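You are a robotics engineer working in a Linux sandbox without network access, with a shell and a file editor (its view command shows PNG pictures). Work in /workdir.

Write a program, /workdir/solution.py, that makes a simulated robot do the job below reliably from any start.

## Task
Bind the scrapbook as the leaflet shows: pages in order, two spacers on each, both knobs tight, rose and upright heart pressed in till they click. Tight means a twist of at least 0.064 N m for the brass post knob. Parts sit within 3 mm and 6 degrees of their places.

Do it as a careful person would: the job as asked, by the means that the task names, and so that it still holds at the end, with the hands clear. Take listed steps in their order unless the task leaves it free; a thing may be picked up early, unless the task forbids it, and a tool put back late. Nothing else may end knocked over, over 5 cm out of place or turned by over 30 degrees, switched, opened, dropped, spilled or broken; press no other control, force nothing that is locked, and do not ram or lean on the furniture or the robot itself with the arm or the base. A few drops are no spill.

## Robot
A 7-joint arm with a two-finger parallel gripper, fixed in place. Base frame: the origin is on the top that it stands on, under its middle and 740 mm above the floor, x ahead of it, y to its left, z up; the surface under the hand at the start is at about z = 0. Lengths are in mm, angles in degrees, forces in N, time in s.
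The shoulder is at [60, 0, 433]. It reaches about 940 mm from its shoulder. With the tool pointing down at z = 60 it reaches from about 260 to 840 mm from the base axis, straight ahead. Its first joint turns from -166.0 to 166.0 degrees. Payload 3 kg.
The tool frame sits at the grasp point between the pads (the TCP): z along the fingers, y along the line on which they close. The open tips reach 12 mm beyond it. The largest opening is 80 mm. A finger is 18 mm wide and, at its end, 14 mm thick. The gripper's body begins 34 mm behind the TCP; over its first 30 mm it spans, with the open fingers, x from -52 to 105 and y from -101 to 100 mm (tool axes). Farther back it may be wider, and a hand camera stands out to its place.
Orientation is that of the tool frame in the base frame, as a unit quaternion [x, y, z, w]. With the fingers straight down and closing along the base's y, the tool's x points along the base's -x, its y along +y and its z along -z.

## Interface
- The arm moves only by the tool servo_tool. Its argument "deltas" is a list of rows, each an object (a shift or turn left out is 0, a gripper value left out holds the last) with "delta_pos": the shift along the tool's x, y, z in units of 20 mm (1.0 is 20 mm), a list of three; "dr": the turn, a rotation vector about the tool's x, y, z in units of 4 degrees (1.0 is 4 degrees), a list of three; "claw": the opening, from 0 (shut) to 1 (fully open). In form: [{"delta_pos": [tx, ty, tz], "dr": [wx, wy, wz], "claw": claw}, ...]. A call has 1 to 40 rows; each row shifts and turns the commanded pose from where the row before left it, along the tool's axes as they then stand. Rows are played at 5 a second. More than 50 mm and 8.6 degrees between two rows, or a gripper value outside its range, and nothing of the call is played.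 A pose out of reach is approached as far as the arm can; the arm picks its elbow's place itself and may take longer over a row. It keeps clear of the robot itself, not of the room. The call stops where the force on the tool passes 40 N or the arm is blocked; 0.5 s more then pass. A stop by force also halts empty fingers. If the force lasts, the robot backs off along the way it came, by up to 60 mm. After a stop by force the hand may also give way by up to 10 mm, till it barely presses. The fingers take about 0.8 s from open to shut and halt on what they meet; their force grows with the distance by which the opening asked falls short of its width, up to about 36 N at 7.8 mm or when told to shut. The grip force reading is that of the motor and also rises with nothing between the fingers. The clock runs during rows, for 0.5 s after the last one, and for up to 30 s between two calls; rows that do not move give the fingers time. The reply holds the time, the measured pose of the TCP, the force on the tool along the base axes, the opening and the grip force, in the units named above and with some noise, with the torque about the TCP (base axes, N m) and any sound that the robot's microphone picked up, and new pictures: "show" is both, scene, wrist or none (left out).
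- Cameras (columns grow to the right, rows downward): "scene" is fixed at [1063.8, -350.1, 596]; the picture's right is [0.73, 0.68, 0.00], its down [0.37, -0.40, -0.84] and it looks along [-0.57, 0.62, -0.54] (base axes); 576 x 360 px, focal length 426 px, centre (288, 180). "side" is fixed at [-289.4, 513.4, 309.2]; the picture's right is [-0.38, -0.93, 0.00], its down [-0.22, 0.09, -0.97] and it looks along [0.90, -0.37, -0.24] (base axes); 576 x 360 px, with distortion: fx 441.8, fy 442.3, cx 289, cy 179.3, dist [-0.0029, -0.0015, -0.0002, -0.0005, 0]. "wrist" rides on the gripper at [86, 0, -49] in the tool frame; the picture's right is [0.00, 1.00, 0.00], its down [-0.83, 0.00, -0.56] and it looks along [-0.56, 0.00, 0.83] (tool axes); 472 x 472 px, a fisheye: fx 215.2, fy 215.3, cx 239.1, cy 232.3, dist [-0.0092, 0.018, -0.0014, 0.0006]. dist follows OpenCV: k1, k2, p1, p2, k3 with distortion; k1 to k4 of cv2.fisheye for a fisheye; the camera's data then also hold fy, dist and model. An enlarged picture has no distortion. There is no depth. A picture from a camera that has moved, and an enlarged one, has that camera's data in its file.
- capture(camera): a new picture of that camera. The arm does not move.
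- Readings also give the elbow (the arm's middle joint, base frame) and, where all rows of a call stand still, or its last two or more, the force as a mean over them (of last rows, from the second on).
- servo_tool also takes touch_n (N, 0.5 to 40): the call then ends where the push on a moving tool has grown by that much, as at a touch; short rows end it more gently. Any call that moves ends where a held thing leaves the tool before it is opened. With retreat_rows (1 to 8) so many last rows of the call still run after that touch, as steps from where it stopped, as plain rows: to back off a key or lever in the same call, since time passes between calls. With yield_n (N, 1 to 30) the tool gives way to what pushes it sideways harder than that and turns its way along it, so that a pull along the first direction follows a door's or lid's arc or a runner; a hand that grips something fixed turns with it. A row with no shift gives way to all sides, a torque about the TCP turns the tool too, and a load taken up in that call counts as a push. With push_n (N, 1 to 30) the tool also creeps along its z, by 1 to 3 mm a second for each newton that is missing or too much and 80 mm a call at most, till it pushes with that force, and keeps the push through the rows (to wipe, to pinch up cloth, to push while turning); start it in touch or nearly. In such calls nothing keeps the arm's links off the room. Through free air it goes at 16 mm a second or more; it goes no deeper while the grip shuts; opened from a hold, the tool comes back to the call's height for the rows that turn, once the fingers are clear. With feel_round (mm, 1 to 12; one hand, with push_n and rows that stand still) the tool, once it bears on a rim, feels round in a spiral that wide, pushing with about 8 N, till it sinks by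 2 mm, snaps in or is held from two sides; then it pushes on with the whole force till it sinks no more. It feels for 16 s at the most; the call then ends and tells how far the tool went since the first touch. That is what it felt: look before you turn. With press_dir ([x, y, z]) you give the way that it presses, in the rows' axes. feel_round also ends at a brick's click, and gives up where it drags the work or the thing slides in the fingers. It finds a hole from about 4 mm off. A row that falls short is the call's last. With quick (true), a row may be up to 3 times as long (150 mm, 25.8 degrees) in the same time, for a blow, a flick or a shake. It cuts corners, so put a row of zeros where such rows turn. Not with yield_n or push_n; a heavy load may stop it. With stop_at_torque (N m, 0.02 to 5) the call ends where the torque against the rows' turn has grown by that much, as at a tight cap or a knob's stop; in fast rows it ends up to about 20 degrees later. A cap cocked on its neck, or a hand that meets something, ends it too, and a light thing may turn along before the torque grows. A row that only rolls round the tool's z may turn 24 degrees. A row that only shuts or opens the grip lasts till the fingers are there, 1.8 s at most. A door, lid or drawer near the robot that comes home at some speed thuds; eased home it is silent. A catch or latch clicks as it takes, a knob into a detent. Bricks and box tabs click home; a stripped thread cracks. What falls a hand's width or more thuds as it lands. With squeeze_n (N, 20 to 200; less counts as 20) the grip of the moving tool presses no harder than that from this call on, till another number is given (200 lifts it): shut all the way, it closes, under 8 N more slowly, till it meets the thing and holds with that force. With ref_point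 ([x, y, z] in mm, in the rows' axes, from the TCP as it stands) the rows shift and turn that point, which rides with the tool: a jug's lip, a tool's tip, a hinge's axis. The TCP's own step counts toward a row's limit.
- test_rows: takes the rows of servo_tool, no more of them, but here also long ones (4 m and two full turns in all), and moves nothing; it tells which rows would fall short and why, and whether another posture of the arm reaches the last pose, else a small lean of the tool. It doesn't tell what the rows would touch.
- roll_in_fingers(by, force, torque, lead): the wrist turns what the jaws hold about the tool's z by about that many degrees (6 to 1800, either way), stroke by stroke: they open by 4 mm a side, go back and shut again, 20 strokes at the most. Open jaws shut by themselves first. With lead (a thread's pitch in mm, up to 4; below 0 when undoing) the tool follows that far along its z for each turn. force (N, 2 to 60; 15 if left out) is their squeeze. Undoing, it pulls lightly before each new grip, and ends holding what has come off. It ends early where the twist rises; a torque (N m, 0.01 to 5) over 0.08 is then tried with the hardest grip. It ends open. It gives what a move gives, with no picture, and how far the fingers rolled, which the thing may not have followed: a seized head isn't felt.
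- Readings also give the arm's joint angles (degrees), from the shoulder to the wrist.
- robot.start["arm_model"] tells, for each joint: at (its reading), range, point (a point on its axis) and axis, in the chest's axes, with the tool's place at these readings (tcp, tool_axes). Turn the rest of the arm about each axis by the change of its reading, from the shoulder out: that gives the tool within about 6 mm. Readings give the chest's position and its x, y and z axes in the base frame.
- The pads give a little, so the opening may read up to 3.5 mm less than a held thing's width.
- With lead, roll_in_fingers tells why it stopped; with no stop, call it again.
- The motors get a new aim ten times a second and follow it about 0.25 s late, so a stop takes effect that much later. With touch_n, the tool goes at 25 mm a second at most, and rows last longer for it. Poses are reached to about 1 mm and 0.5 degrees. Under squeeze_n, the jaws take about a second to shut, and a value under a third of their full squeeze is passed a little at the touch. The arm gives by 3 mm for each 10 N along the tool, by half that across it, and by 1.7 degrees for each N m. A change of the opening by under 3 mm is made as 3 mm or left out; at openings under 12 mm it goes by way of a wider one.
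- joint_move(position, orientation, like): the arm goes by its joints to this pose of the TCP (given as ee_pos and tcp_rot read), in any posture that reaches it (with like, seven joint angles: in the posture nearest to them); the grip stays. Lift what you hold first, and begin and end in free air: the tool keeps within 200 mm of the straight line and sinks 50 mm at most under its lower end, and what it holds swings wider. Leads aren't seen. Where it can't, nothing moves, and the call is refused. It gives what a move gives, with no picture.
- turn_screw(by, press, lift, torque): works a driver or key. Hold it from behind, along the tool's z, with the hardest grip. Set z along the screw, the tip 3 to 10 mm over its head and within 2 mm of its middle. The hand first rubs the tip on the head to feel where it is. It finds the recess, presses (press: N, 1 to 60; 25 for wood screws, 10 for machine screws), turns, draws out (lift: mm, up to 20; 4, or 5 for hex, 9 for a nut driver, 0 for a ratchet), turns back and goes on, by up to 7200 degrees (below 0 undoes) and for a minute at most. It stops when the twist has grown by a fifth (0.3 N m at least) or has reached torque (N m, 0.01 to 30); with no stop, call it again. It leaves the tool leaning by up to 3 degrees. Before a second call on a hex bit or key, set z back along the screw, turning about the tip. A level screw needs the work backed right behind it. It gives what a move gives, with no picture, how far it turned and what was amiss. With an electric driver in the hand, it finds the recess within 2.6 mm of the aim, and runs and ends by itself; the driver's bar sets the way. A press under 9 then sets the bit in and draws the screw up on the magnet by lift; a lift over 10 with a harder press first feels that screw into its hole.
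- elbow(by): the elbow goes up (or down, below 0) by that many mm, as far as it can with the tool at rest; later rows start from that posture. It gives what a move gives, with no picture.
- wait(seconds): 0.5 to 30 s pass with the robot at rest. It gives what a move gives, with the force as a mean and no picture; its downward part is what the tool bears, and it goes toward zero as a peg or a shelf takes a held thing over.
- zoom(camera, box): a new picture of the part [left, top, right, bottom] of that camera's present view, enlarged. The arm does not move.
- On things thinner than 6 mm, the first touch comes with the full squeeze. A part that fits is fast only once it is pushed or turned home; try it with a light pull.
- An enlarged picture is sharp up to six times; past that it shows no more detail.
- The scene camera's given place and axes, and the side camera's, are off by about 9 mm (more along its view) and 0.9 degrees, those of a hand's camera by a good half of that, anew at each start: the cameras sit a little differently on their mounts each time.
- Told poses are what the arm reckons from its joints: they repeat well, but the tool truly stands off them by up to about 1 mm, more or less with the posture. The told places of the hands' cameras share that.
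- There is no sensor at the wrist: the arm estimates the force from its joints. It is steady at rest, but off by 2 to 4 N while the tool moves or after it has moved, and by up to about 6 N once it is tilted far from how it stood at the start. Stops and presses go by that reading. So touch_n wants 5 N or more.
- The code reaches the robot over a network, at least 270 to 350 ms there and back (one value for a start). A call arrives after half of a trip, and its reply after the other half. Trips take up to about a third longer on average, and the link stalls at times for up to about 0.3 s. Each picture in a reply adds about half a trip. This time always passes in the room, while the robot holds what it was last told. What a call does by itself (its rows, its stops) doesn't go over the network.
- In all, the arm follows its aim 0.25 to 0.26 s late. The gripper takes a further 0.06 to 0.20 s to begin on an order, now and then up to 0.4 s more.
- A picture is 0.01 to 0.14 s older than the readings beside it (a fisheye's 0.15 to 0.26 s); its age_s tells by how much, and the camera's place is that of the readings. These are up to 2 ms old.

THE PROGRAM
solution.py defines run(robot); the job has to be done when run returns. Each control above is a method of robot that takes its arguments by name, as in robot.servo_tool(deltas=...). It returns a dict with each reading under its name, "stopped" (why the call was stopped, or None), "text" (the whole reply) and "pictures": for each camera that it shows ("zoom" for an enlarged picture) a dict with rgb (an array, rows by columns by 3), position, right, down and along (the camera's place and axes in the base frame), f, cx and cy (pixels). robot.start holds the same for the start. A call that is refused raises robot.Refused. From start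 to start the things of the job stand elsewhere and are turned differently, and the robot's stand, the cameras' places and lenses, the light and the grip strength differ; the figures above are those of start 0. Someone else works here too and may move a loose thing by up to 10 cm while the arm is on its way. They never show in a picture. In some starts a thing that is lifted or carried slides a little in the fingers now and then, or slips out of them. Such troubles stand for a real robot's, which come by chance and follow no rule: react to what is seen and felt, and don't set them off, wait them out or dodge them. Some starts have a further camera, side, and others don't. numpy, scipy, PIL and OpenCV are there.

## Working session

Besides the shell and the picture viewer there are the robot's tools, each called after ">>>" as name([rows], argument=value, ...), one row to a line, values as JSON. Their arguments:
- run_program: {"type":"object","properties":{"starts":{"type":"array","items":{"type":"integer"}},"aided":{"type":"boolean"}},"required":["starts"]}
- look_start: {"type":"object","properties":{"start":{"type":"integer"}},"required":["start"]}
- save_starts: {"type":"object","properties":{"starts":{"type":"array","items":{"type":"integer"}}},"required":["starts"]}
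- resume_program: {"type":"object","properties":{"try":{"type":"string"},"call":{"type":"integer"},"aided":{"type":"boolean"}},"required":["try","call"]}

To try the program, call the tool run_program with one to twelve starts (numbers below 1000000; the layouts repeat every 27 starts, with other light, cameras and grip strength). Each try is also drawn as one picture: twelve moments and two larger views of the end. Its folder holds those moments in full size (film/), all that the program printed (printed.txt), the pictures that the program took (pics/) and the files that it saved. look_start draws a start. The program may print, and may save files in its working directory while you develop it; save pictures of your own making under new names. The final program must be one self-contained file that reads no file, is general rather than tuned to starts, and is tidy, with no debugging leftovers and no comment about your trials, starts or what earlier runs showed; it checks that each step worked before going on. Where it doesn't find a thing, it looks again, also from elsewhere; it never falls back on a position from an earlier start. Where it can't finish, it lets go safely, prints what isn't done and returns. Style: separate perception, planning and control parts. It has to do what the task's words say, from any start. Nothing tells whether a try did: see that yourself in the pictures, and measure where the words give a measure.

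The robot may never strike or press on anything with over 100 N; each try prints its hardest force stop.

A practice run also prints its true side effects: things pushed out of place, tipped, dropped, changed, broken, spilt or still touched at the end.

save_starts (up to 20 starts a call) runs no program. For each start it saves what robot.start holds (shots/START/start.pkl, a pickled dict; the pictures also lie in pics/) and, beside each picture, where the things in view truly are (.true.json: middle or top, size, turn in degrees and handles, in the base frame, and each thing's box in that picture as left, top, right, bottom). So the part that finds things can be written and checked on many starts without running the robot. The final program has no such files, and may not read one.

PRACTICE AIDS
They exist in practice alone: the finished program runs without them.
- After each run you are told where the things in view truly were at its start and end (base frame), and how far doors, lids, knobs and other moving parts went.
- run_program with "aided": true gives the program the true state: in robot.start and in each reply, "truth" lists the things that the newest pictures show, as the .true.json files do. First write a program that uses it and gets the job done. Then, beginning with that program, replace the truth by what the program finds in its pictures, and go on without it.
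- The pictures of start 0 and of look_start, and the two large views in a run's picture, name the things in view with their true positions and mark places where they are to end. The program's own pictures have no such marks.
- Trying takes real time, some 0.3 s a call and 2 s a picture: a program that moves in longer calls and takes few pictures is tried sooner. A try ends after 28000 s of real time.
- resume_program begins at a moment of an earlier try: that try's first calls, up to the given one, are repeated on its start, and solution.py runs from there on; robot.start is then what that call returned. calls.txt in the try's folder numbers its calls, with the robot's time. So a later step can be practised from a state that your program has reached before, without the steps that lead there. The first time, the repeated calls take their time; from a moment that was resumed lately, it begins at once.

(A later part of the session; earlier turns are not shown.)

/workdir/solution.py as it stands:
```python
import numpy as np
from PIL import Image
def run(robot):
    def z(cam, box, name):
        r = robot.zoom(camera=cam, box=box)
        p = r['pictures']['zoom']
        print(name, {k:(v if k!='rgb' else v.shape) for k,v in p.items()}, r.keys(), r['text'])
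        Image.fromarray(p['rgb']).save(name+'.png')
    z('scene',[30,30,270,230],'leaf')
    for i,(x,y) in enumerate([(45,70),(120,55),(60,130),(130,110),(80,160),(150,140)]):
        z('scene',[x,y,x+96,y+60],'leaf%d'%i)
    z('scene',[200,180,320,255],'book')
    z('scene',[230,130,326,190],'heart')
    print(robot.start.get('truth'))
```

>>> run_program(starts=[4], aided=true)

```text
start 4: the program ran to its end; ended at 6 s after 9 calls; force stops 0; side effects: none; picture: runs/004_start4/film.png
truly, at the start (base frame, mm): pink album page middle [314.0, 311.0, 16.0], turned 0.0 degrees; pearl spacer middle [419.0, 73.0, 4.0], turned 103.0 degrees; pearl spacer middle [545.0, 63.0, 4.0], turned -49.0 degrees; green album page middle [868.0, 141.0, 16.0], turned -2.0 degrees; pearl spacer middle [413.0, 232.0, 15.0], turned -67.0 degrees; pearl spacer middle [661.0, 224.0, 15.0], turned 129.0 degrees; yellow album page middle [314.0, 183.0, 16.0], turned 0.0 degrees; pearl spacer middle [449.0, 340.0, 15.0], turned 26.0 degrees; pearl spacer middle [447.0, 203.0, 15.0], turned 22.0 degrees; blue album page middle [831.0, 320.0, 16.0], turned -83.0 degrees; pearl spacer middle [281.0, 408.0, 4.0], turned 111.0 degrees; pearl spacer middle [329.0, 398.0, 4.0], turned -44.0 degrees; front cover middle [570.0, 321.0, 17.0], turned 0.0 degrees; brass post knob middle [698.0, 155.0, 19.0], turned 0.0 degrees; brass post knob middle [698.0, 210.0, 19.0], turned 0.0 degrees; red paper rose middle [699.0, 275.0, 28.0], turned 0.0 degrees
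truly, at the end (base frame, mm): pink album page middle [314.0, 311.0, 16.0], turned 0.0 degrees; pearl spacer middle [419.0, 73.0, 4.0], turned 103.0 degrees; pearl spacer middle [545.0, 63.0, 4.0], turned -49.0 degrees; green album page middle [868.0, 141.0, 16.0], turned -2.0 degrees; pearl spacer middle [413.0, 232.0, 15.0], turned -67.0 degrees; pearl spacer middle [661.0, 224.0, 15.0], turned 129.0 degrees; yellow album page middle [314.0, 183.0, 16.0], turned 0.0 degrees; pearl spacer middle [449.0, 340.0, 15.0], turned 26.0 degrees; pearl spacer middle [447.0, 203.0, 15.0], turned 22.0 degrees; blue album page middle [831.0, 320.0, 16.0], turned -83.0 degrees; pearl spacer middle [281.0, 408.0, 4.0], turned 111.0 degrees; pearl spacer middle [329.0, 398.0, 4.0], turned -44.0 degrees; front cover middle [570.0, 321.0, 17.0], turned 0.0 degrees; brass post knob middle [698.0, 155.0, 19.0], turned 0.0 degrees; brass post knob middle [698.0, 210.0, 19.0], turned 0.0 degrees; red paper rose middle [699.0, 275.0, 28.0], turned 0.0 degrees
 -0.8378]), 'along': array([ 0.6368,  0.5444, -0.5459]), 'f': 2967.3, 'cx': 348.0, 'cy': 300.0, 'age_s': 0.072, 'rgb': (360, 576, 3)} dict_keys(['stopped', 'text', '6.00 times; it has an f, cx and cy of its own', 'truth', 'pictures']) 6.00 times; it has an f, cx and cy of its own
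[{'name': 'pink album page', 'centre': [314.0, 311.0, 16.0], 'size': [132.0, 90.0, 10.0], 'yaw': 0.0, 'tilt': 0, 'foot_top_z': [11.0, 22.0]}, {'name': 'pearl spacer', 'centre': [419.0, 73.0, 4.0], 'size': [16.0, 16.0, 8.0], 'yaw': 103.0, 'tilt': 0, 'foot_top_z': [0.0, 8.0]}, {'name': 'pearl spacer', 'centre': [545.0, 63.0, 4.0], 'size': [16.0, 16.0, 8.0], 'yaw': -49.0, 'tilt': 0, 'foot_top_z': [0.0, 8.0]}, {'name': 'green album page', 'centre': [868.0, 141.0, 16.0], 'size': [132.0, 90.0, 10.0], 'yaw': -2.0, 'tilt': 0, 'foot_top_z': [11.0, 22.0]}, {'name': 'pearl spacer', 'centre': [413.0, 232.0, 15.0], 'size': [16.0, 16.0, 8.0], 'yaw': -67.0, 'tilt': 0, 'foot_top_z': [11.0, 19.0]}, {'name': 'pearl spacer', 'centre': [661.0, 224.0, 15.0], 'size': [16.0, 16.0, 8.0], 'yaw': 129.0, 'tilt': 0, 'foot_top_z': [11.0, 19.0]}, {'name': 'yellow album page', 'centre': [314.0, 183.0, 16.0], 'size': [132.0, 90.0, 10.0], 'yaw': 0.0, 'tilt': 0, 'foot_top_z': [11.0, 22.0]}, {'name': 'pearl spacer', 'centre': [449.0, 340.0, 15.0], 'size': [16.0, 16.0, 8.0], 'yaw': 26.0, 'tilt': 0, 'foot_top_z': [11.0, 19.0]}, {'name': 'pearl spacer', 'centre': [447.0, 203.0, 15.0], 'size': [16.0, 16.0, 8.0], 'yaw': 22.0, 'tilt': 0, 'foot_top_z': [11.0, 19.0]}, {'name': 'blue album page', 'centre': [831.0, 320.0, 16.0], 'size': [132.0, 90.0, 10.0], 'yaw': -83.0, 'tilt': 0, 'foot_top_z': [11.0, 22.0]}, {'name': 'pearl spacer', 'centre': [281.0, 408.0, 4.0], 'size': [16.0, 16.0, 8.0], 'yaw': 111.0, 'tilt': 180, 'foot_top_z': [0.0, 8.0]}, {'name': 'pearl spacer', 'centre': [329.0, 398.0, 4.0], 'size': [16.0, 16.0, 8.0], 'yaw': -44.0, 'tilt': 180, 'foot_top_z': [0.0, 8.0]}, {'name': 'front cover', 'centre': [570.0, 321.0, 17.0], 'size': [126.0, 96.0, 12.0], 'yaw': 0.0, 'tilt': 0, 'foot_top_z': [11.0, 23.0]}, {'name':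 'brass post knob', 'centre': [698.0, 155.0, 19.0], 'size': [22.0, 22.0, 16.0], 'yaw': 0.0, 'tilt': 0, 'foot_top_z': [11.0, 27.0]}, {'name': 'brass post knob', 'centre': [698.0, 210.0, 19.0], 'size': [22.0, 22.0, 16.0], 'yaw': 0.0, 'tilt': 0, 'foot_top_z': [11.0, 27.0]}, {'name': 'red paper rose', 'centre': [699.0, 275.0, 28.0], 'size': [35.0, 36.0, 23.0], 'yaw': 0.0, 'tilt': 0, 'foot_top_z': [17.0, 40.0]}]
```

```bash
cd /workdir; ls runs/004_start4 runs/004_start4/pics; cat runs/004_start4/calls.txt; cd runs/004_start4; python3 -c "
from PIL import Image
import numpy as np
n=['leaf0','leaf1','leaf2','leaf3','leaf4','leaf5','book','heart']
ims=[np.array(Image.open(x+'.png')) for x in n]
print([i.shape for i in ims])
Image.fromarray(np.vstack([np.hstack(ims[i:i+2]) for i in range(0,8,2)])).save('/workdir/tmp/a.png')
"
```

```text
runs/004_start4:
book.png
calls.txt
film
film.png
heart.png
leaf.png
leaf0.png
leaf1.png
leaf2.png
leaf3.png
leaf4.png
leaf5.png
pics
printed.txt
solution.py

runs/004_start4/pics:
000_scene.json
000_scene.png
000_side.json
000_side.png
000_wrist.json
000_wrist.png
001_zoom.json
001_zoom.png
002_zoom.json
002_zoom.png
003_zoom.json
003_zoom.png
004_zoom.json
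004_zoom.png
005_zoom.json
005_zoom.png
006_zoom.json
006_zoom.png
007_zoom.json
007_zoom.png
008_zoom.json
008_zoom.png
009_zoom.json
009_zoom.png
1 0.2 s zoom
2 0.9 s zoom
3 1.5 s zoom
4 2.1 s zoom
5 2.9 s zoom
6 3.5 s zoom
7 4.2 s zoom
8 4.8 s zoom
9 5.5 s zoom
[(360, 576, 3), (360, 576, 3), (360, 576, 3), (360, 576, 3), (360, 576, 3), (360, 576, 3), (360, 576, 3), (360, 576, 3)]
```

View /workdir/tmp/a.png

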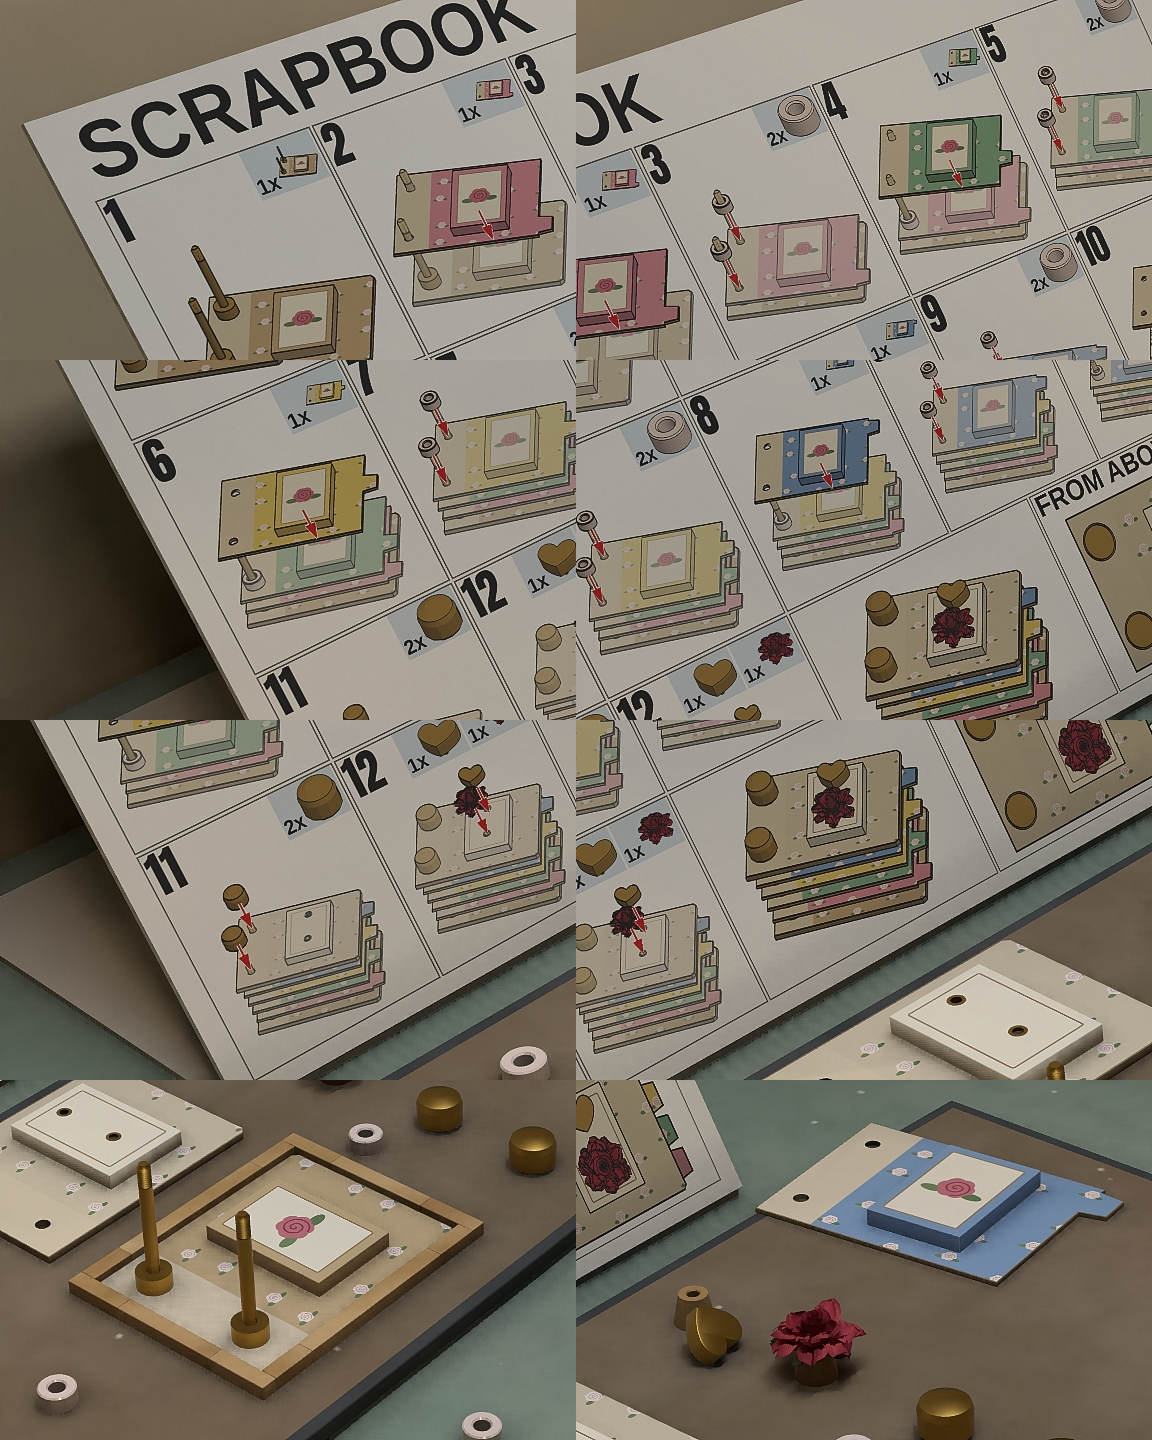

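```bash
cd /workdir; awk '/^[0-9]/{s=$1} /^ /{print s, $0}' tmp/truth.txt | python3 -c "
import sys,re,math
for l in sys.stdin:
    m=re.match(r'(\d+)\s+(.*?) \[(.*?)\] \[(.*?)\] (\S+) (\S+) \[(.*?)\]',l)
    s,n,c,sz,yaw,tilt,ft=m.groups()
    c=[float(x) for x in c.split(',')]
    r=math.hypot(c[0],c[1])
    if int(tilt) not in (0,180) or 'rose' in n or r>820 or r<300 or ('knob' in n and int(tilt)) or 'heart' in n: print(s,n,c,'r=%d'%r,yaw,tilt,ft)
"; cut -c1-400 runs/004_start4/printed.txt | head -20
```

```text
0 green album page [786.0, 102.0, 15.0] r=792 143.0 8 0.0, 30.0
0 red paper rose [578.0, 263.0, 23.0] r=635 -24.0 0 11.0, 34.0
1 blue album page [829.0, 294.0, 16.0] r=879 -73.0 0 11.0, 22.0
1 brass post knob [632.0, 49.0, 12.0] r=633 59.0 44 -4.0, 27.0
1 pearl spacer [299.0, 342.0, 7.0] r=454 3.0 90 -3.0, 18.0
1 red paper rose [649.0, 225.0, 28.0] r=686 0.0 0 17.0, 40.0
1 yellow album page [264.0, 133.0, 16.0] r=295 0.0 0 11.0, 22.0
2 blue album page [389.0, -193.0, 16.0] r=434 75.0 8 0.0, 32.0
2 pearl spacer [407.0, 190.0, 8.0] r=449 167.0 59 -3.0, 19.0
2 pink album page [845.0, 308.0, 16.0] r=899 -124.0 0 11.0, 22.0
2 red paper rose [479.0, 18.0, 28.0] r=479 -135.0 0 17.0, 40.0
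3 blue album page [869.0, 221.0, 16.0] r=896 -142.0 0 11.0, 22.0
3 green album page [842.0, 0.0, 15.0] r=842 -141.0 8 -1.0, 31.0
3 pearl spacer [391.0, 304.0, 7.0] r=495 6.0 90 -3.0, 18.0
3 pearl spacer [483.0, 286.0, 8.0] r=561 50.0 58 -3.0, 19.0
3 red paper rose [677.0, 180.0, 22.0] r=700 96.0 25 1.0, 42.0
4 blue album page [831.0, 320.0, 16.0] r=890 -83.0 0 11.0, 22.0
4 green album page [868.0, 141.0, 16.0] r=879 -2.0 0 11.0, 22.0
4 red paper rose [699.0, 275.0, 28.0] r=751 0.0 0 17.0, 40.0
5 blue album page [154.0, -437.0, 15.0] r=463 -48.0 8 -1.0, 32.0
5 green album page [215.0, -163.0, 16.0] r=269 -43.0 0 11.0, 22.0
5 pink album page [803.0, -388.0, 16.0] r=891 -162.0 0 11.0, 22.0
5 red paper rose [351.0, -325.0, 28.0] r=478 180.0 0 17.0, 40.0
5 yellow album page [794.0, -233.0, 16.0] r=827 -75.0 0 11.0, 22.0
6 blue album page [445.0, 698.0, 16.0] r=827 18.0 0 11.0, 22.0
6 green album page [531.0, 494.0, 12.0] r=725 36.0 7 0.0, 24.0
6 red paper rose [370.0, 618.0, 28.0] r=720 45.0 0 17.0, 40.0
7 blue album page [777.0, 359.0, 16.0] r=855 24.0 0 11.0, 22.0
7 brass post knob [597.0, 140.0, 11.0] r=613 -1.0 90 -3.0, 24.0
7 pearl spacer [261.0, 149.0, 7.0] r=300 168.0 90 -3.0, 18.0
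7 red paper rose [599.0, 325.0, 28.0] r=681 0.0 0 17.0, 40.0
8 blue album page [366.0, -183.0, 14.0] r=409 -49.0 11 0.0, 29.0
8 green album page [258.0, -45.0, 16.0] r=261 93.0 0 11.0, 22.0
8 pink album page [838.0, 255.0, 16.0] r=875 -72.0 0 11.0, 22.0
8 red paper rose [479.0, 18.0, 28.0] r=479 -135.0 0 17.0, 40.0
9 brass post knob [822.0, 225.0, 11.0] r=852 65.0 27 -3.0, 25.0
9 pearl spacer [264.0, 342.0, 7.0] r=432 -13.0 90 -3.0, 18.0
9 red paper rose [609.0, 214.0, 22.0] r=645 -62.0 34 0.0, 45.0
9 yellow album page [214.0, 133.0, 16.0] r=251 0.0 0 11.0, 22.0
10 blue album page [823.0, 323.0, 16.0] r=884 -138.0 0 11.0, 22.0
10 green album page [877.0, 120.0, 16.0] r=885 -87.0 0 11.0, 22.0
10 pearl spacer [665.0, 390.0, 7.0] r=770 -174.0 90 -3.0, 18.0
10 red paper rose [699.0, 275.0, 28.0] r=751 0.0 0 17.0, 40.0
11 blue album page [812.0, 360.0, 16.0] r=888 65.0 10 -1.0, 33.0
11 pearl spacer [562.0, 390.0, 7.0] r=684 170.0 90 -3.0, 18.0
11 red paper rose [599.0, 275.0, 28.0] r=659 0.0 0 17.0, 40.0
11 yellow album page [214.0, 183.0, 16.0] r=281 0.0 0 11.0, 22.0
12 blue album page [432.0, -186.0, 15.0] r=470 -14.0 8 -1.0, 32.0
12 green album page [273.0, 71.0, 14.0] r=282 -117.0 8 0.0, 28.0
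12 heart charm [503.0, -41.0, 18.0] r=504 6.0 42 5.0, 31.0
12 pink album page [803.0, 268.0, 16.0] r=846 126.0 0 11.0, 22.0
12 red paper rose [479.0, 18.0, 28.0] r=479 -135.0 0 17.0, 40.0
13 blue album page [747.0, 397.0, 16.0] r=845 175.0 0 11.0, 22.0
13 green album page [788.0, 152.0, 15.0] r=802 157.0 9 0.0, 30.0
13 red paper rose [599.0, 325.0, 28.0] r=681 0.0 0 17.0, 40.0
14 blue album page [832.0, 292.0, 16.0] r=881 12.0 0 11.0, 22.0
14 green album page [861.0, 96.0, 16.0] r=866 4.0 9 0.0, 33.0
14 pink album page [196.0, 332.0, 16.0] r=385 14.0 11 -1.0, 32.0
14 red paper rose [649.0, 225.0, 28.0] r=686 0.0 0 17.0, 40.0
14 yellow album page [264.0, 133.0, 16.0] r=295 0.0 0 11.0, 22.0
15 blue album page [372.0, -181.0, 16.0] r=413 47.0 9 0.0, 31.0
15 green album page [285.0, -56.0, 16.0] r=290 -146.0 0 11.0, 22.0
15 pink album page [776.0, 265.0, 16.0] r=820 -135.0 0 11.0, 22.0
15 red paper rose [486.0, 47.0, 23.0] r=488 134.0 0 11.0, 34.0
16 blue album page [377.0, -191.0, 15.0] r=422 156.0 9 -1.0, 31.0
16 green album page [280.0, 54.0, 16.0] r=285 3.0 0 11.0, 22.0
16 pearl spacer [496.0, 283.0, 7.0] r=571 -135.0 90 -3.0, 18.0
16 pink album page [823.0, 281.0, 16.0] r=869 -147.0 0 11.0, 22.0
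16 red paper rose [420.0, -87.0, 23.0] r=428 36.0 0 11.0, 34.0
17 blue album page [814.0, 343.0, 16.0] r=883 112.0 9 0.0, 31.0
17 pearl spacer [392.0, 391.0, 7.0] r=553 159.0 90 -3.0, 18.0
17 red paper rose [608.0, 264.0, 24.0] r=662 176.0 32 1.0, 47.0
17 yellow album page [214.0, 183.0, 16.0] r=281 0.0 0 11.0, 22.0
18 blue album page [362.0, -772.0, 16.0] r=852 -90.0 0 11.0, 22.0
18 pearl spacer [438.0, -322.0, 7.0] r=543 -102.0 90 -3.0, 18.0
18 red paper rose [326.0, -598.0, 28.0] r=681 -90.0 0 17.0, 40.0
19 blue album page [806.0, 359.0, 16.0] r=882 89.0 0 11.0, 22.0
19 green album page [796.0, 149.0, 15.0] r=809 44.0 7 0.0, 30.0
19 red paper rose [649.0, 325.0, 28.0] r=725 0.0 0 17.0, 40.0
leaf {'position': array([ -15.8, -377.8,  627.3]), 'right': array([ 0.6498, -0.7601,  0.    ]), 'down': array([-0.415 , -0.3547, -0.8378]), 'along': array([ 0.6368,  0.5444, -0.5459]), 'f': 890.2, 'cx': 518.4, 'cy': 270.0, 'age_s': 0.076, 'rgb': (360, 576, 3)} dict_keys(['stopped', 'text', '1.80 times; it has an f, cx and cy of its own', 'truth', 'pictures']) 1.80 times; it has an f, cx and cy of 
leaf0 {'position': array([ -15.8, -377.8,  627.3]), 'right': array([ 0.6498, -0.7601,  0.    ]), 'down': array([-0.415 , -0.3547, -0.8378]), 'along': array([ 0.6368,  0.5444, -0.5459]), 'f': 2967.3, 'cx': 1458.0, 'cy': 660.0, 'age_s': 0.092, 'rgb': (360, 576, 3)} dict_keys(['stopped', 'text', '6.00 times; it has an f, cx and cy of its own', 'truth', 'pictures']) 6.00 times; it has an f, cx and cy 
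leaf1 {'position': array([ -15.8, -377.8,  627.3]), 'right': array([ 0.6498, -0.7601,  0.    ]), 'down': array([-0.415 , -0.3547, -0.8378]), 'along': array([ 0.6368,  0.5444, -0.5459]), 'f': 2967.3, 'cx': 1008.0, 'cy': 750.0, 'age_s': 0.087, 'rgb': (360, 576, 3)} dict_keys(['stopped', 'text', '6.00 times; it has an f, cx and cy of its own', 'truth', 'pictures']) 6.00 times; it has an f, cx and cy 
leaf2 {'position': array([ -15.8, -377.8,  627.3]), 'right': array([ 0.6498, -0.7601,  0.    ]), 'down': array([-0.415 , -0.3547, -0.8378]), 'along': array([ 0.6368,  0.5444, -0.5459]), 'f': 2967.3, 'cx': 1368.0, 'cy': 300.0, 'age_s': 0.093, 'rgb': (360, 576, 3)} dict_keys(['stopped', 'text', '6.00 times; it has an f, cx and cy of its own', 'truth', 'pictures']) 6.00 times; it has an f, cx and cy 
leaf3 {'position': array([ -15.8, -377.8,  627.3]), 'right': array([ 0.6498, -0.7601,  0.    ]), 'down': array([-0.415 , -0.3547, -0.8378]), 'along': array([ 0.6368,  0.5444, -0.5459]), 'f': 2967.3, 'cx': 948.0, 'cy': 420.0, 'age_s': 0.101, 'rgb': (360, 576, 3)} dict_keys(['stopped', 'text', '6.00 times; it has an f, cx and cy of its own', 'truth', 'pictures']) 6.00 times; it has an f, cx and cy o
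leaf4 {'position': array([ -15.8, -377.8,  627.3]), 'right': array([ 0.6498, -0.7601,  0.    ]), 'down': array([-0.415 , -0.3547, -0.8378]), 'along': array([ 0.6368,  0.5444, -0.5459]), 'f': 2967.3, 'cx': 1248.0, 'cy': 120.0, 'age_s': 0.083, 'rgb': (360, 576, 3)} dict_keys(['stopped', 'text', '6.00 times; it has an f, cx and cy of its own', 'truth', 'pictures']) 6.00 times; it has an f, cx and cy 
leaf5 {'position': array([ -15.8, -377.8,  627.3]), 'right': array([ 0.6498, -0.7601,  0.    ]), 'down': array([-0.415 , -0.3547, -0.8378]), 'along': array([ 0.6368,  0.5444, -0.5459]), 'f': 2967.3, 'cx': 828.0, 'cy': 240.0, 'age_s': 0.098, 'rgb': (360, 576, 3)} dict_keys(['stopped', 'text', '6.00 times; it has an f, cx and cy of its own', 'truth', 'pictures']) 6.00 times; it has an f, cx and cy o
book {'position': array([ -15.8, -377.8,  627.3]), 'right': array([ 0.6498, -0.7601,  0.    ]), 'down': array([-0.415 , -0.3547, -0.8378]), 'along': array([ 0.6368,  0.5444, -0.5459]), 'f': 2373.8, 'cx': 422.4, 'cy': 0.0, 'age_s': 0.07, 'rgb': (360, 576, 3)} dict_keys(['stopped', 'text', '4.80 times; it has an f, cx and cy of its own', 'truth', 'pictures']) 4.80 times; it has an f, cx and cy of it
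heart {'position': array([ -15.8, -377.8,  627.3]), 'right': array([ 0.6498, -0.7601,  0.    ]), 'down': array([-0.415 , -0.3547, -0.8378]), 'along': array([ 0.6368,  0.5444, -0.5459]), 'f': 2967.3, 'cx': 348.0, 'cy': 300.0, 'age_s': 0.072, 'rgb': (360, 576, 3)} dict_keys(['stopped', 'text', '6.00 times; it has an f, cx and cy of its own', 'truth', 'pictures']) 6.00 times; it has an f, cx and cy o
[{'name': 'pink album page', 'centre': [314.0, 311.0, 16.0], 'size': [132.0, 90.0, 10.0], 'yaw': 0.0, 'tilt': 0, 'foot_top_z': [11.0, 22.0]}, {'name': 'pearl spacer', 'centre': [419.0, 73.0, 4.0], 'size': [16.0, 16.0, 8.0], 'yaw': 103.0, 'tilt': 0, 'foot_top_z': [0.0, 8.0]}, {'name': 'pearl spacer', 'centre': [545.0, 63.0, 4.0], 'size': [16.0, 16.0, 8.0], 'yaw': -49.0, 'tilt': 0, 'foot_top_z': [0.
```

View /workdir/runs/004_start4/film.png

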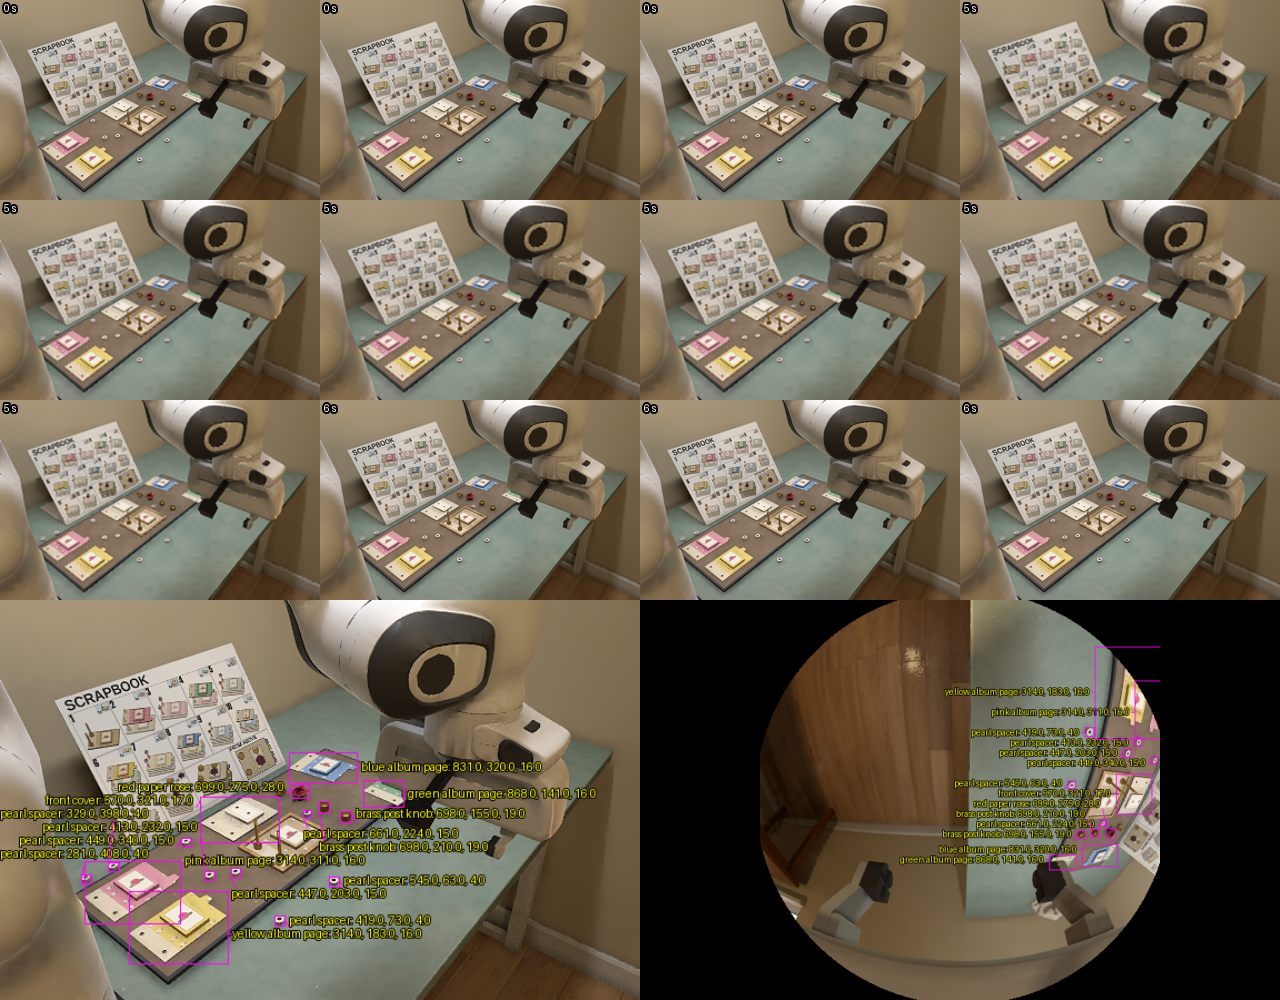

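```bash
cd /workdir; python3 -c "
import pickle, numpy as np
from scipy.spatial.transform import Rotation as Rot
for i in range(0,20,3):
    s=pickle.load(open(f'shots/{i}/start.pkl','rb'))
    R=Rot.from_quat(s['tcp_rot']).as_matrix(); p=np.array(s['ee_pos']); c=s['wrist']
    print(np.round(R.T@(c['position']-p),1), np.round(R.T@c['right'],3), np.round(R.T@c['along'],3), c['f'],c['cx'],c['cy'],c['dist'], s['joint angles'])
"
mkdir -p dev; cat > dev/base.py <<'E'
import numpy as np, pickle, os
from scipy.spatial.transform import Rotation as Rot
np.set_printoptions(precision=2, suppress=True, linewidth=160)
def down(yaw, pitch=0.0, roll=0.0):
    """camera side (tool x) points to heading yaw"""
    c,s=np.cos(np.radians(yaw)),np.sin(np.radians(yaw))
    R=np.array([[c,s,0],[s,-c,0],[0,0,-1.]])
    return R@Rot.from_euler('yx',[pitch,roll],degrees=True).as_matrix()
class A:
    def __init__(s,robot):
        s.r=robot; s.take(robot.start); s.n=0; s.log=[]
    def take(s,r):
        s.last=r
        if 'ee_pos' in r:
            s.p=np.array(r['ee_pos'],float); s.R=Rot.from_quat(r['tcp_rot']).as_matrix(); s.st=r
        return r
    def rows(s,p,R,step=40,turn=8,claw=None,n=None):
        rv=Rot.from_matrix(s.R.T@R).as_rotvec(degrees=True)
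        d=np.array(p,float)-s.p
        n=n or int(max(1,np.ceil(np.linalg.norm(d)/step),np.ceil(np.linalg.norm(rv)/turn)))
        out=[]; Rc=s.R.copy(); dR=Rot.from_rotvec(rv/n,degrees=True).as_matrix()
        for i in range(n):
            row={'delta_pos':(Rc.T@d/n/20).tolist(),'dr':(rv/n/4).tolist()}
            if claw is not None: row['claw']=claw
            out.append(row); Rc=Rc@dR
        return out
    def go(s,p,R=None,step=40,claw=None,still=0,**k):
        R=s.R if R is None else R
        r=s.take(s.r.servo_tool(deltas=s.rows(p,R,step,claw=claw)+[{'delta_pos':[0,0,0]}]*still,**k))
        print('go',np.array(p,float),'err',s.p-p,Rot.from_matrix(R.T@s.R).as_rotvec(degrees=True),r['stopped'],r['joint angles'],'F',r['wrist_force'],'w',r['width'],'t',r['time'])
        return r
    def grip(s,claw,**k):
        r=s.take(s.r.servo_tool(deltas=[{'claw':claw}],**k)); print('grip',claw,r['width'],r['grasp_force'],r['wrist_force'],r['stopped'],r['time']); return r
    def save(s,name,r,cam):
        pickle.dump({'pic':r['pictures'][cam],'p':s.p,'R':s.R,'truth':r.get('truth'),'st':{k:v for k,v in s.st.items() if k not in('pictures','scene','wrist','side')}},open(name+'.pkl','wb'))
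        return r['pictures'][cam]
    def cap(s,name,cam='wrist'):
        return s.save(name,s.r.capture(camera=cam),cam)
    def zoom(s,name,box,cam='wrist'):
        return s.save(name,s.r.zoom(camera=cam,box=[int(round(b)) for b in box]),'zoom')
    def zoomat(s,name,P,half=40):
        Rc=s.R@np.array([[0,-0.829,-0.559],[1,0,0],[0,-0.559,0.829]]); pc=s.p+s.R@[86,0,-49]
        v=Rc.T@(np.array(P)-pc); r=np.hypot(v[0],v[1]); th=np.arctan2(r,v[2])
        u=239.1+215.2*th*v[0]/r; w=232.3+215.3*th*v[1]/r
        return s.zoom(name,[u-half,w-half,u+half,w+half])
E
cat > dev/e1.py <<'E'
def run(robot):
    print(os.getcwd(), os.path.exists('/workdir/dev'))
    a=A(robot)
    a.go([570,150,200],down(180))
    a.cap('w0')
    a.go([600,210,130],down(180))
    r=a.cap('w1')
    print({k:v for k,v in r.items() if k!='rgb'})
    r=a.zoomat('z1',[570,210,20],100)
    print({k:v for k,v in r.items() if k!='rgb'})
    r=a.zoomat('z2',[520,210,60],40)
    print({k:v for k,v in r.items() if k!='rgb'})
    r=a.zoom('z3',[20,200,120,300])
    print({k:v for k,v in r.items() if k!='rgb'})
    r=a.zoom('z4',[0,0,472,472])
    print({k:v for k,v in r.items() if k!='rgb'})
    r=a.zoom('z5',[100,200,300,280])
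    print({k:v for k,v in r.items() if k!='rgb'})
    a.zoom('s1',[230,100,422,220],'scene')
    a.cap('s2','side')
    print(robot.test_rows(deltas=a.rows([890,100,30],down(180),n=1)))
    print(robot.test_rows(deltas=a.rows([850,100,30],down(180),n=1)))
    print(robot.test_rows(deltas=a.rows([200,100,30],down(0),n=1)))
    print(robot.test_rows(deltas=a.rows([230,100,30],down(180),n=1)))
E
cat dev/base.py dev/e1.py > solution.py
```

```text
Traceback (most recent call last):
  File "<string>", line 6, in <module>
    R=Rot.from_quat(s['tcp_rot']).as_matrix(); p=np.array(s['ee_pos']); c=s['wrist']
                                                                          ~^^^^^^^^^
KeyError: 'wrist'
```

>>> run_program(starts=[4])

```text
start 4: the program ran to its end; ended at 11 s after 15 calls; force stops 0; side effects: none; picture: runs/005_start4/film.png
truly, at the start (base frame, mm): pink album page middle [314.0, 311.0, 16.0], turned 0.0 degrees; pearl spacer middle [419.0, 73.0, 4.0], turned 103.0 degrees; pearl spacer middle [545.0, 63.0, 4.0], turned -49.0 degrees; green album page middle [868.0, 141.0, 16.0], turned -2.0 degrees; pearl spacer middle [413.0, 232.0, 15.0], turned -67.0 degrees; pearl spacer middle [661.0, 224.0, 15.0], turned 129.0 degrees; yellow album page middle [314.0, 183.0, 16.0], turned 0.0 degrees; pearl spacer middle [449.0, 340.0, 15.0], turned 26.0 degrees; pearl spacer middle [447.0, 203.0, 15.0], turned 22.0 degrees; blue album page middle [831.0, 320.0, 16.0], turned -83.0 degrees; pearl spacer middle [281.0, 408.0, 4.0], turned 111.0 degrees; pearl spacer middle [329.0, 398.0, 4.0], turned -44.0 degrees; front cover middle [570.0, 321.0, 17.0], turned 0.0 degrees; brass post knob middle [698.0, 155.0, 19.0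], turned 0.0 degrees; brass post knob middle [698.0, 210.0, 19.0], turned 0.0 degrees; red paper rose middle [699.0, 275.0, 28.0], turned 0.0 degrees
truly, at the end (base frame, mm): pink album page middle [314.0, 311.0, 16.0], turned 0.0 degrees; pearl spacer middle [419.0, 73.0, 4.0], turned 103.0 degrees; pearl spacer middle [545.0, 63.0, 4.0], turned -49.0 degrees; green album page middle [868.0, 141.0, 16.0], turned -2.0 degrees; pearl spacer middle [413.0, 232.0, 15.0], turned -67.0 degrees; pearl spacer middle [661.0, 224.0, 15.0], turned 129.0 degrees; yellow album page middle [314.0, 183.0, 16.0], turned 0.0 degrees; pearl spacer middle [449.0, 340.0, 15.0], turned 26.0 degrees; pearl spacer middle [447.0, 203.0, 15.0], turned 22.0 degrees; blue album page middle [831.0, 320.0, 16.0], turned -83.0 degrees; pearl spacer middle [281.0, 408.0, 4.0], turned 111.0 degrees; front cover middle [570.0, 321.0, 17.0], turned 0.0 degrees; brass post knob middle [698.0, 155.0, 19.0], turned 0.0 degrees; brass post knob middle [698.0, 210.0, 19.0], turned 0.0 degrees; red paper rose middle [699.0, 275.0, 28.0], turned 0.0 degrees; heart charm middle [684.0, 321.0, 18.0], turned -167.0 degrees
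.57]), 'along': array([ 0.57,  0.01, -0.82]), 'f': 215.2, 'cx': 239.1, 'cy': 232.3, 'fy': 215.3, 'dist': array([-0.01,  0.02, -0.  ,  0.  ]), 'model': 'fisheye', 'age_s': 0.171}
{'position': array([514.6, 210. , 178.7]), 'right': array([0.  , 1.  , 0.01]), 'down': array([ 0.82, -0.  ,  0.57]), 'along': array([ 0.57,  0.01, -0.82]), 'f': 378.2, 'cx': 238.8, 'cy': 376.2, 'age_s': 0.176}
{'position': array([514.6, 210. , 178.7]), 'right': array([0.  , 1.  , 0.01]), 'down': array([ 0.82, -0.  ,  0.57]), 'along': array([ 0.57,  0.01, -0.82]), 'f': 883.4, 'cx': 241.6, 'cy': 803.9, 'age_s': 0.195}
{'position': array([514.6, 210. , 178.7]), 'right': array([0.  , 1.  , 0.01]), 'down': array([ 0.82, -0.  ,  0.57]), 'along': array([ 0.57,  0.01, -0.82]), 'f': 444.9, 'cx': 747.9, 'cy': 173.0, 'age_s': 0.191}
{'position': array([514.6, 210. , 178.7]), 'right': array([0.  , 1.  , 0.01]), 'down': array([ 0.82, -0.  ,  0.57]), 'along': array([ 0.57,  0.01, -0.82]), 'f': 110.1, 'cx': 235.8, 'cy': 235.8, 'age_s': 0.186}
{'position': array([514.6, 210. , 178.7]), 'right': array([0.  , 1.  , 0.01]), 'down': array([ 0.82, -0.  ,  0.57]), 'along': array([ 0.57,  0.01, -0.82]), 'f': 442.4, 'cx': 340.8, 'cy': 216.5, 'age_s': 0.182}
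{'stopped': None, 'text': 'would fall short: row 1 (row 1: the arm is stretched; short by 60.0 mm and 0.0 degrees; no clear posture reaches the last pose from here)', 'would fall short': 'row 1 (row 1: the arm is stretched; short by 60.0 mm and 0.0 degrees; no clear posture reaches the last pose from here)', 'pictures': {}}
{'stopped': None, 'text': 'would fall short: row 1 (row 1: the arm is stretched; short by 17.0 mm and 0.0 degrees; no clear posture reaches the last pose from here)', 'would fall short': 'row 1 (row 1: the arm is stretched; short by 17.0 mm and 0.0 degrees; no clear posture reaches the last pose from here)', 'pictures': {}}
{'stopped': None, 'text': 'every row is in reach', 'every row is in reach': '', 'pictures': {}}
{'stopped': None, 'text': 'would fall short: row 1 (row 1: joint 6 at its end (1 is at the shoulder); short by 29.0 mm and 0.0 degrees; no clear posture reaches the last pose from here; it does with the tool turned by [0.0, 15.0, 0.0] degrees about the base axes)', 'would fall short': 'row 1 (row 1: joint 6 at its end (1 is at the shoulder); short by 29.0 mm and 0.0 degrees; no clear posture reaches the last pose from here; it does with the tool turned by [0.0, 15.0, 0.0] degrees about the base axes)', 'pictures': {}}
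```

```bash
cd /workdir; head -4 runs/005_start4/printed.txt; cat > tmp/show.py <<'E'
import sys,pickle,numpy as np,cv2
from PIL import Image
def load(n):
    if n.endswith('.pkl'): 
        d=pickle.load(open(n,'rb')); return (d['pic'] if 'pic' in d else d)['rgb']
    return np.array(Image.open(n).convert('RGB'))
cols=int(sys.argv[1]); ims=[]
for n in sys.argv[2:]:
    im=load(n).copy(); cv2.putText(im,n.split('/')[-1][:-4],(3,14),0,0.5,(255,255,0),1); ims.append(im)
h=max(i.shape[0] for i in ims); w=max(i.shape[1] for i in ims)
rows=-(-len(ims)//cols); o=np.zeros((rows*h,cols*w,3),np.uint8)
for k,i in enumerate(ims): o[k//cols*h:k//cols*h+i.shape[0],k%cols*w:k%cols*w+i.shape[1]]=i
Image.fromarray(o).save('/workdir/tmp/a.png')
E
cd runs/005_start4; python3 ../../tmp/show.py 3 w0.pkl w1.pkl z1.pkl z2.pkl z3.pkl z4.pkl z5.pkl s1.pkl s2.pkl
```

```text
/workdir/runs/005_start4 True
go [570. 150. 200.] err [0.7 1.  0.9] [0.23 0.23 0.11] None [3.2, 20.4, 12.7, 130.6, -9.1, 30.0, 23.0] F [-1.1, 0.2, 1.7] w 79.9 t 2.7
go [600. 210. 130.] err [ 0.2  0.2 -0.4] [-0.23  0.    0.11] None [10.3, 35.5, 10.1, 118.8, -12.6, 26.6, 29.9] F [0.6, 0.6, 1.0] w 79.9 t 4.7
{'position': array([514.6, 210.1, 178.6]), 'right': array([0.  , 1.  , 0.01]), 'down': array([ 0.82, -0.  ,  0.57]), 'along': array([ 0.57,  0.01, -0.82]), 'f': 215.2, 'cx': 239.1, 'cy': 232.3, 'fy': 215.3, 'dist': array([-0.01,  0.02, -0.  ,  0.  ]), 'model': 'fisheye', 'age_s': 0.171}
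```

View /workdir/tmp/a.png

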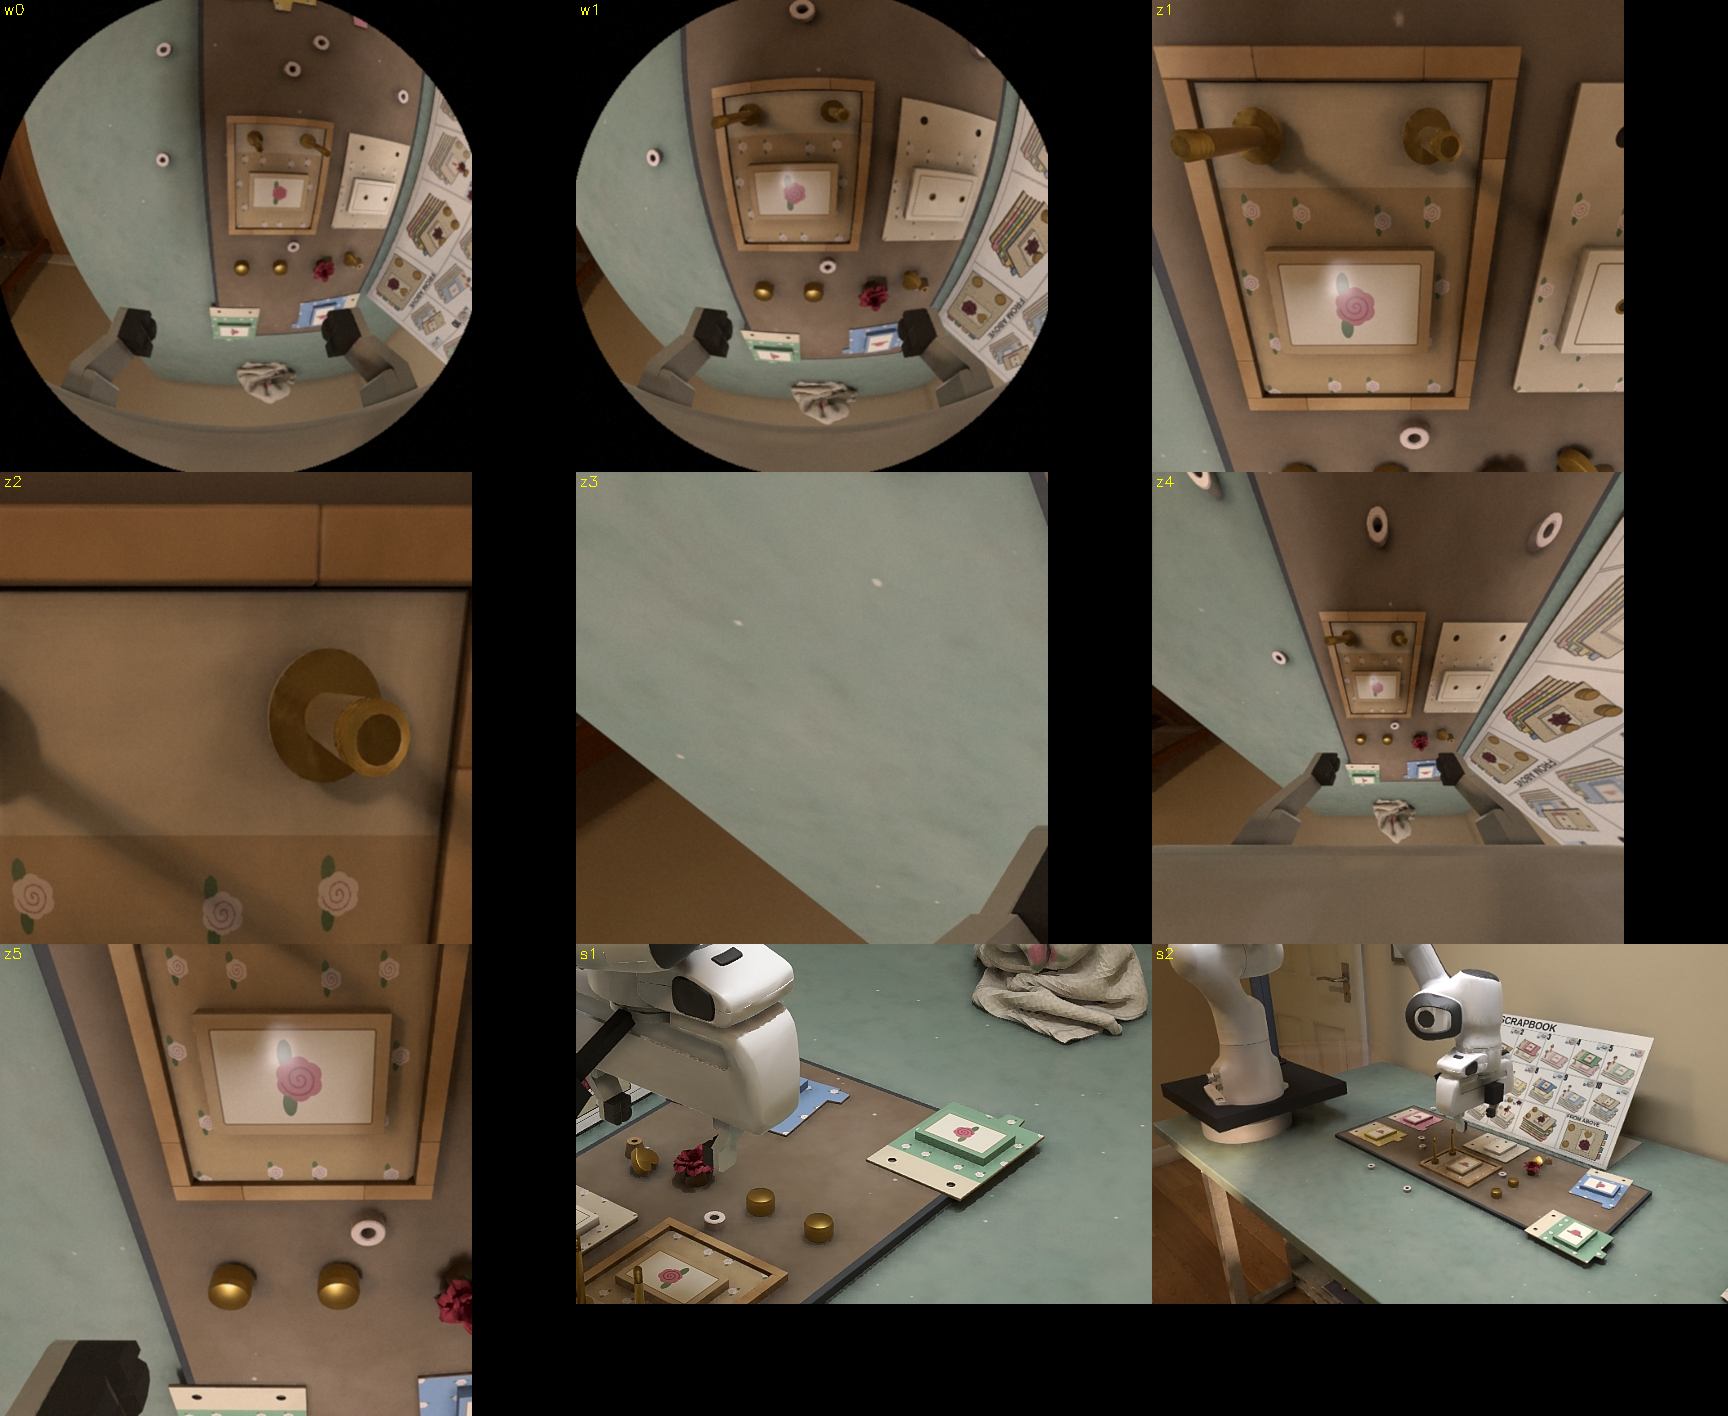

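```bash
cd /workdir; cat > dev/e2.py <<'E'
def run(robot):
    a=A(robot)
    a.go([570,150,220],down(180))
    def look(name,P,yaw,dist=170,pitch=0,roll=0,ang=15,half=95):
        R=down(yaw,pitch,roll)
        ray=R@np.array([-np.sin(np.radians(ang)),0,np.cos(np.radians(ang))])
        cam=np.array(P)-ray*dist
        a.go(cam-R@[86,0,-49],R,still=2)
        return a.zoomat(name,P,half)
    B=[570,210,20]
    look('c0',B,180,200)
    look('c1',B,180,200,ang=40)
    look('c2',B,225,200,ang=20)
    look('c3',B,270,200,ang=20)
    look('c4',B,270,200,pitch=15,ang=20)
    look('c5',B,270,200,pitch=-15,ang=20)
    look('c6',B,315,200,ang=20)
    look('c7',B,0,200,ang=20)
    look('c8',B,0,260,ang=10,half=80)
    look('c9',B,0,200,roll=15,ang=20)
    look('cov0',[570,321,20],0,200,ang=5,half=90)
    look('cov1',[570,321,20],270,200,ang=35,half=80)
    look('h0',[690,325,20],270,150,ang=5,half=36)
    look('h1',[690,325,20],270,130,ang=55,half=45)
    look('r1',[699,275,25],270,130,ang=55,half=45)
    look('r0',[699,275,25],270,150,ang=5,half=36)
    look('k0',[685,215,20],270,150,ang=5,half=45)
    look('k1',[685,215,20],270,130,ang=55,half=55)
    look('h2',[690,325,20],0,130,ang=50,half=45)
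    look('h3',[690,325,20],180,130,ang=50,half=45)
    look('p0',[520,210,60],180,130,ang=60,half=90)
    look('y0',[314,183,20],0,200,ang=5,half=90)
    look('y1',[314,183,20],0,200,ang=40,half=80)
    look('pk0',[314,311,20],0,200,ang=5,half=90)
    a.go([500,100,300],down(270))
    a.go([500,100,450],down(270,-20))
    a.cap('top')
E
cat dev/base.py dev/e2.py > solution.py
```

```text
(no output)
```

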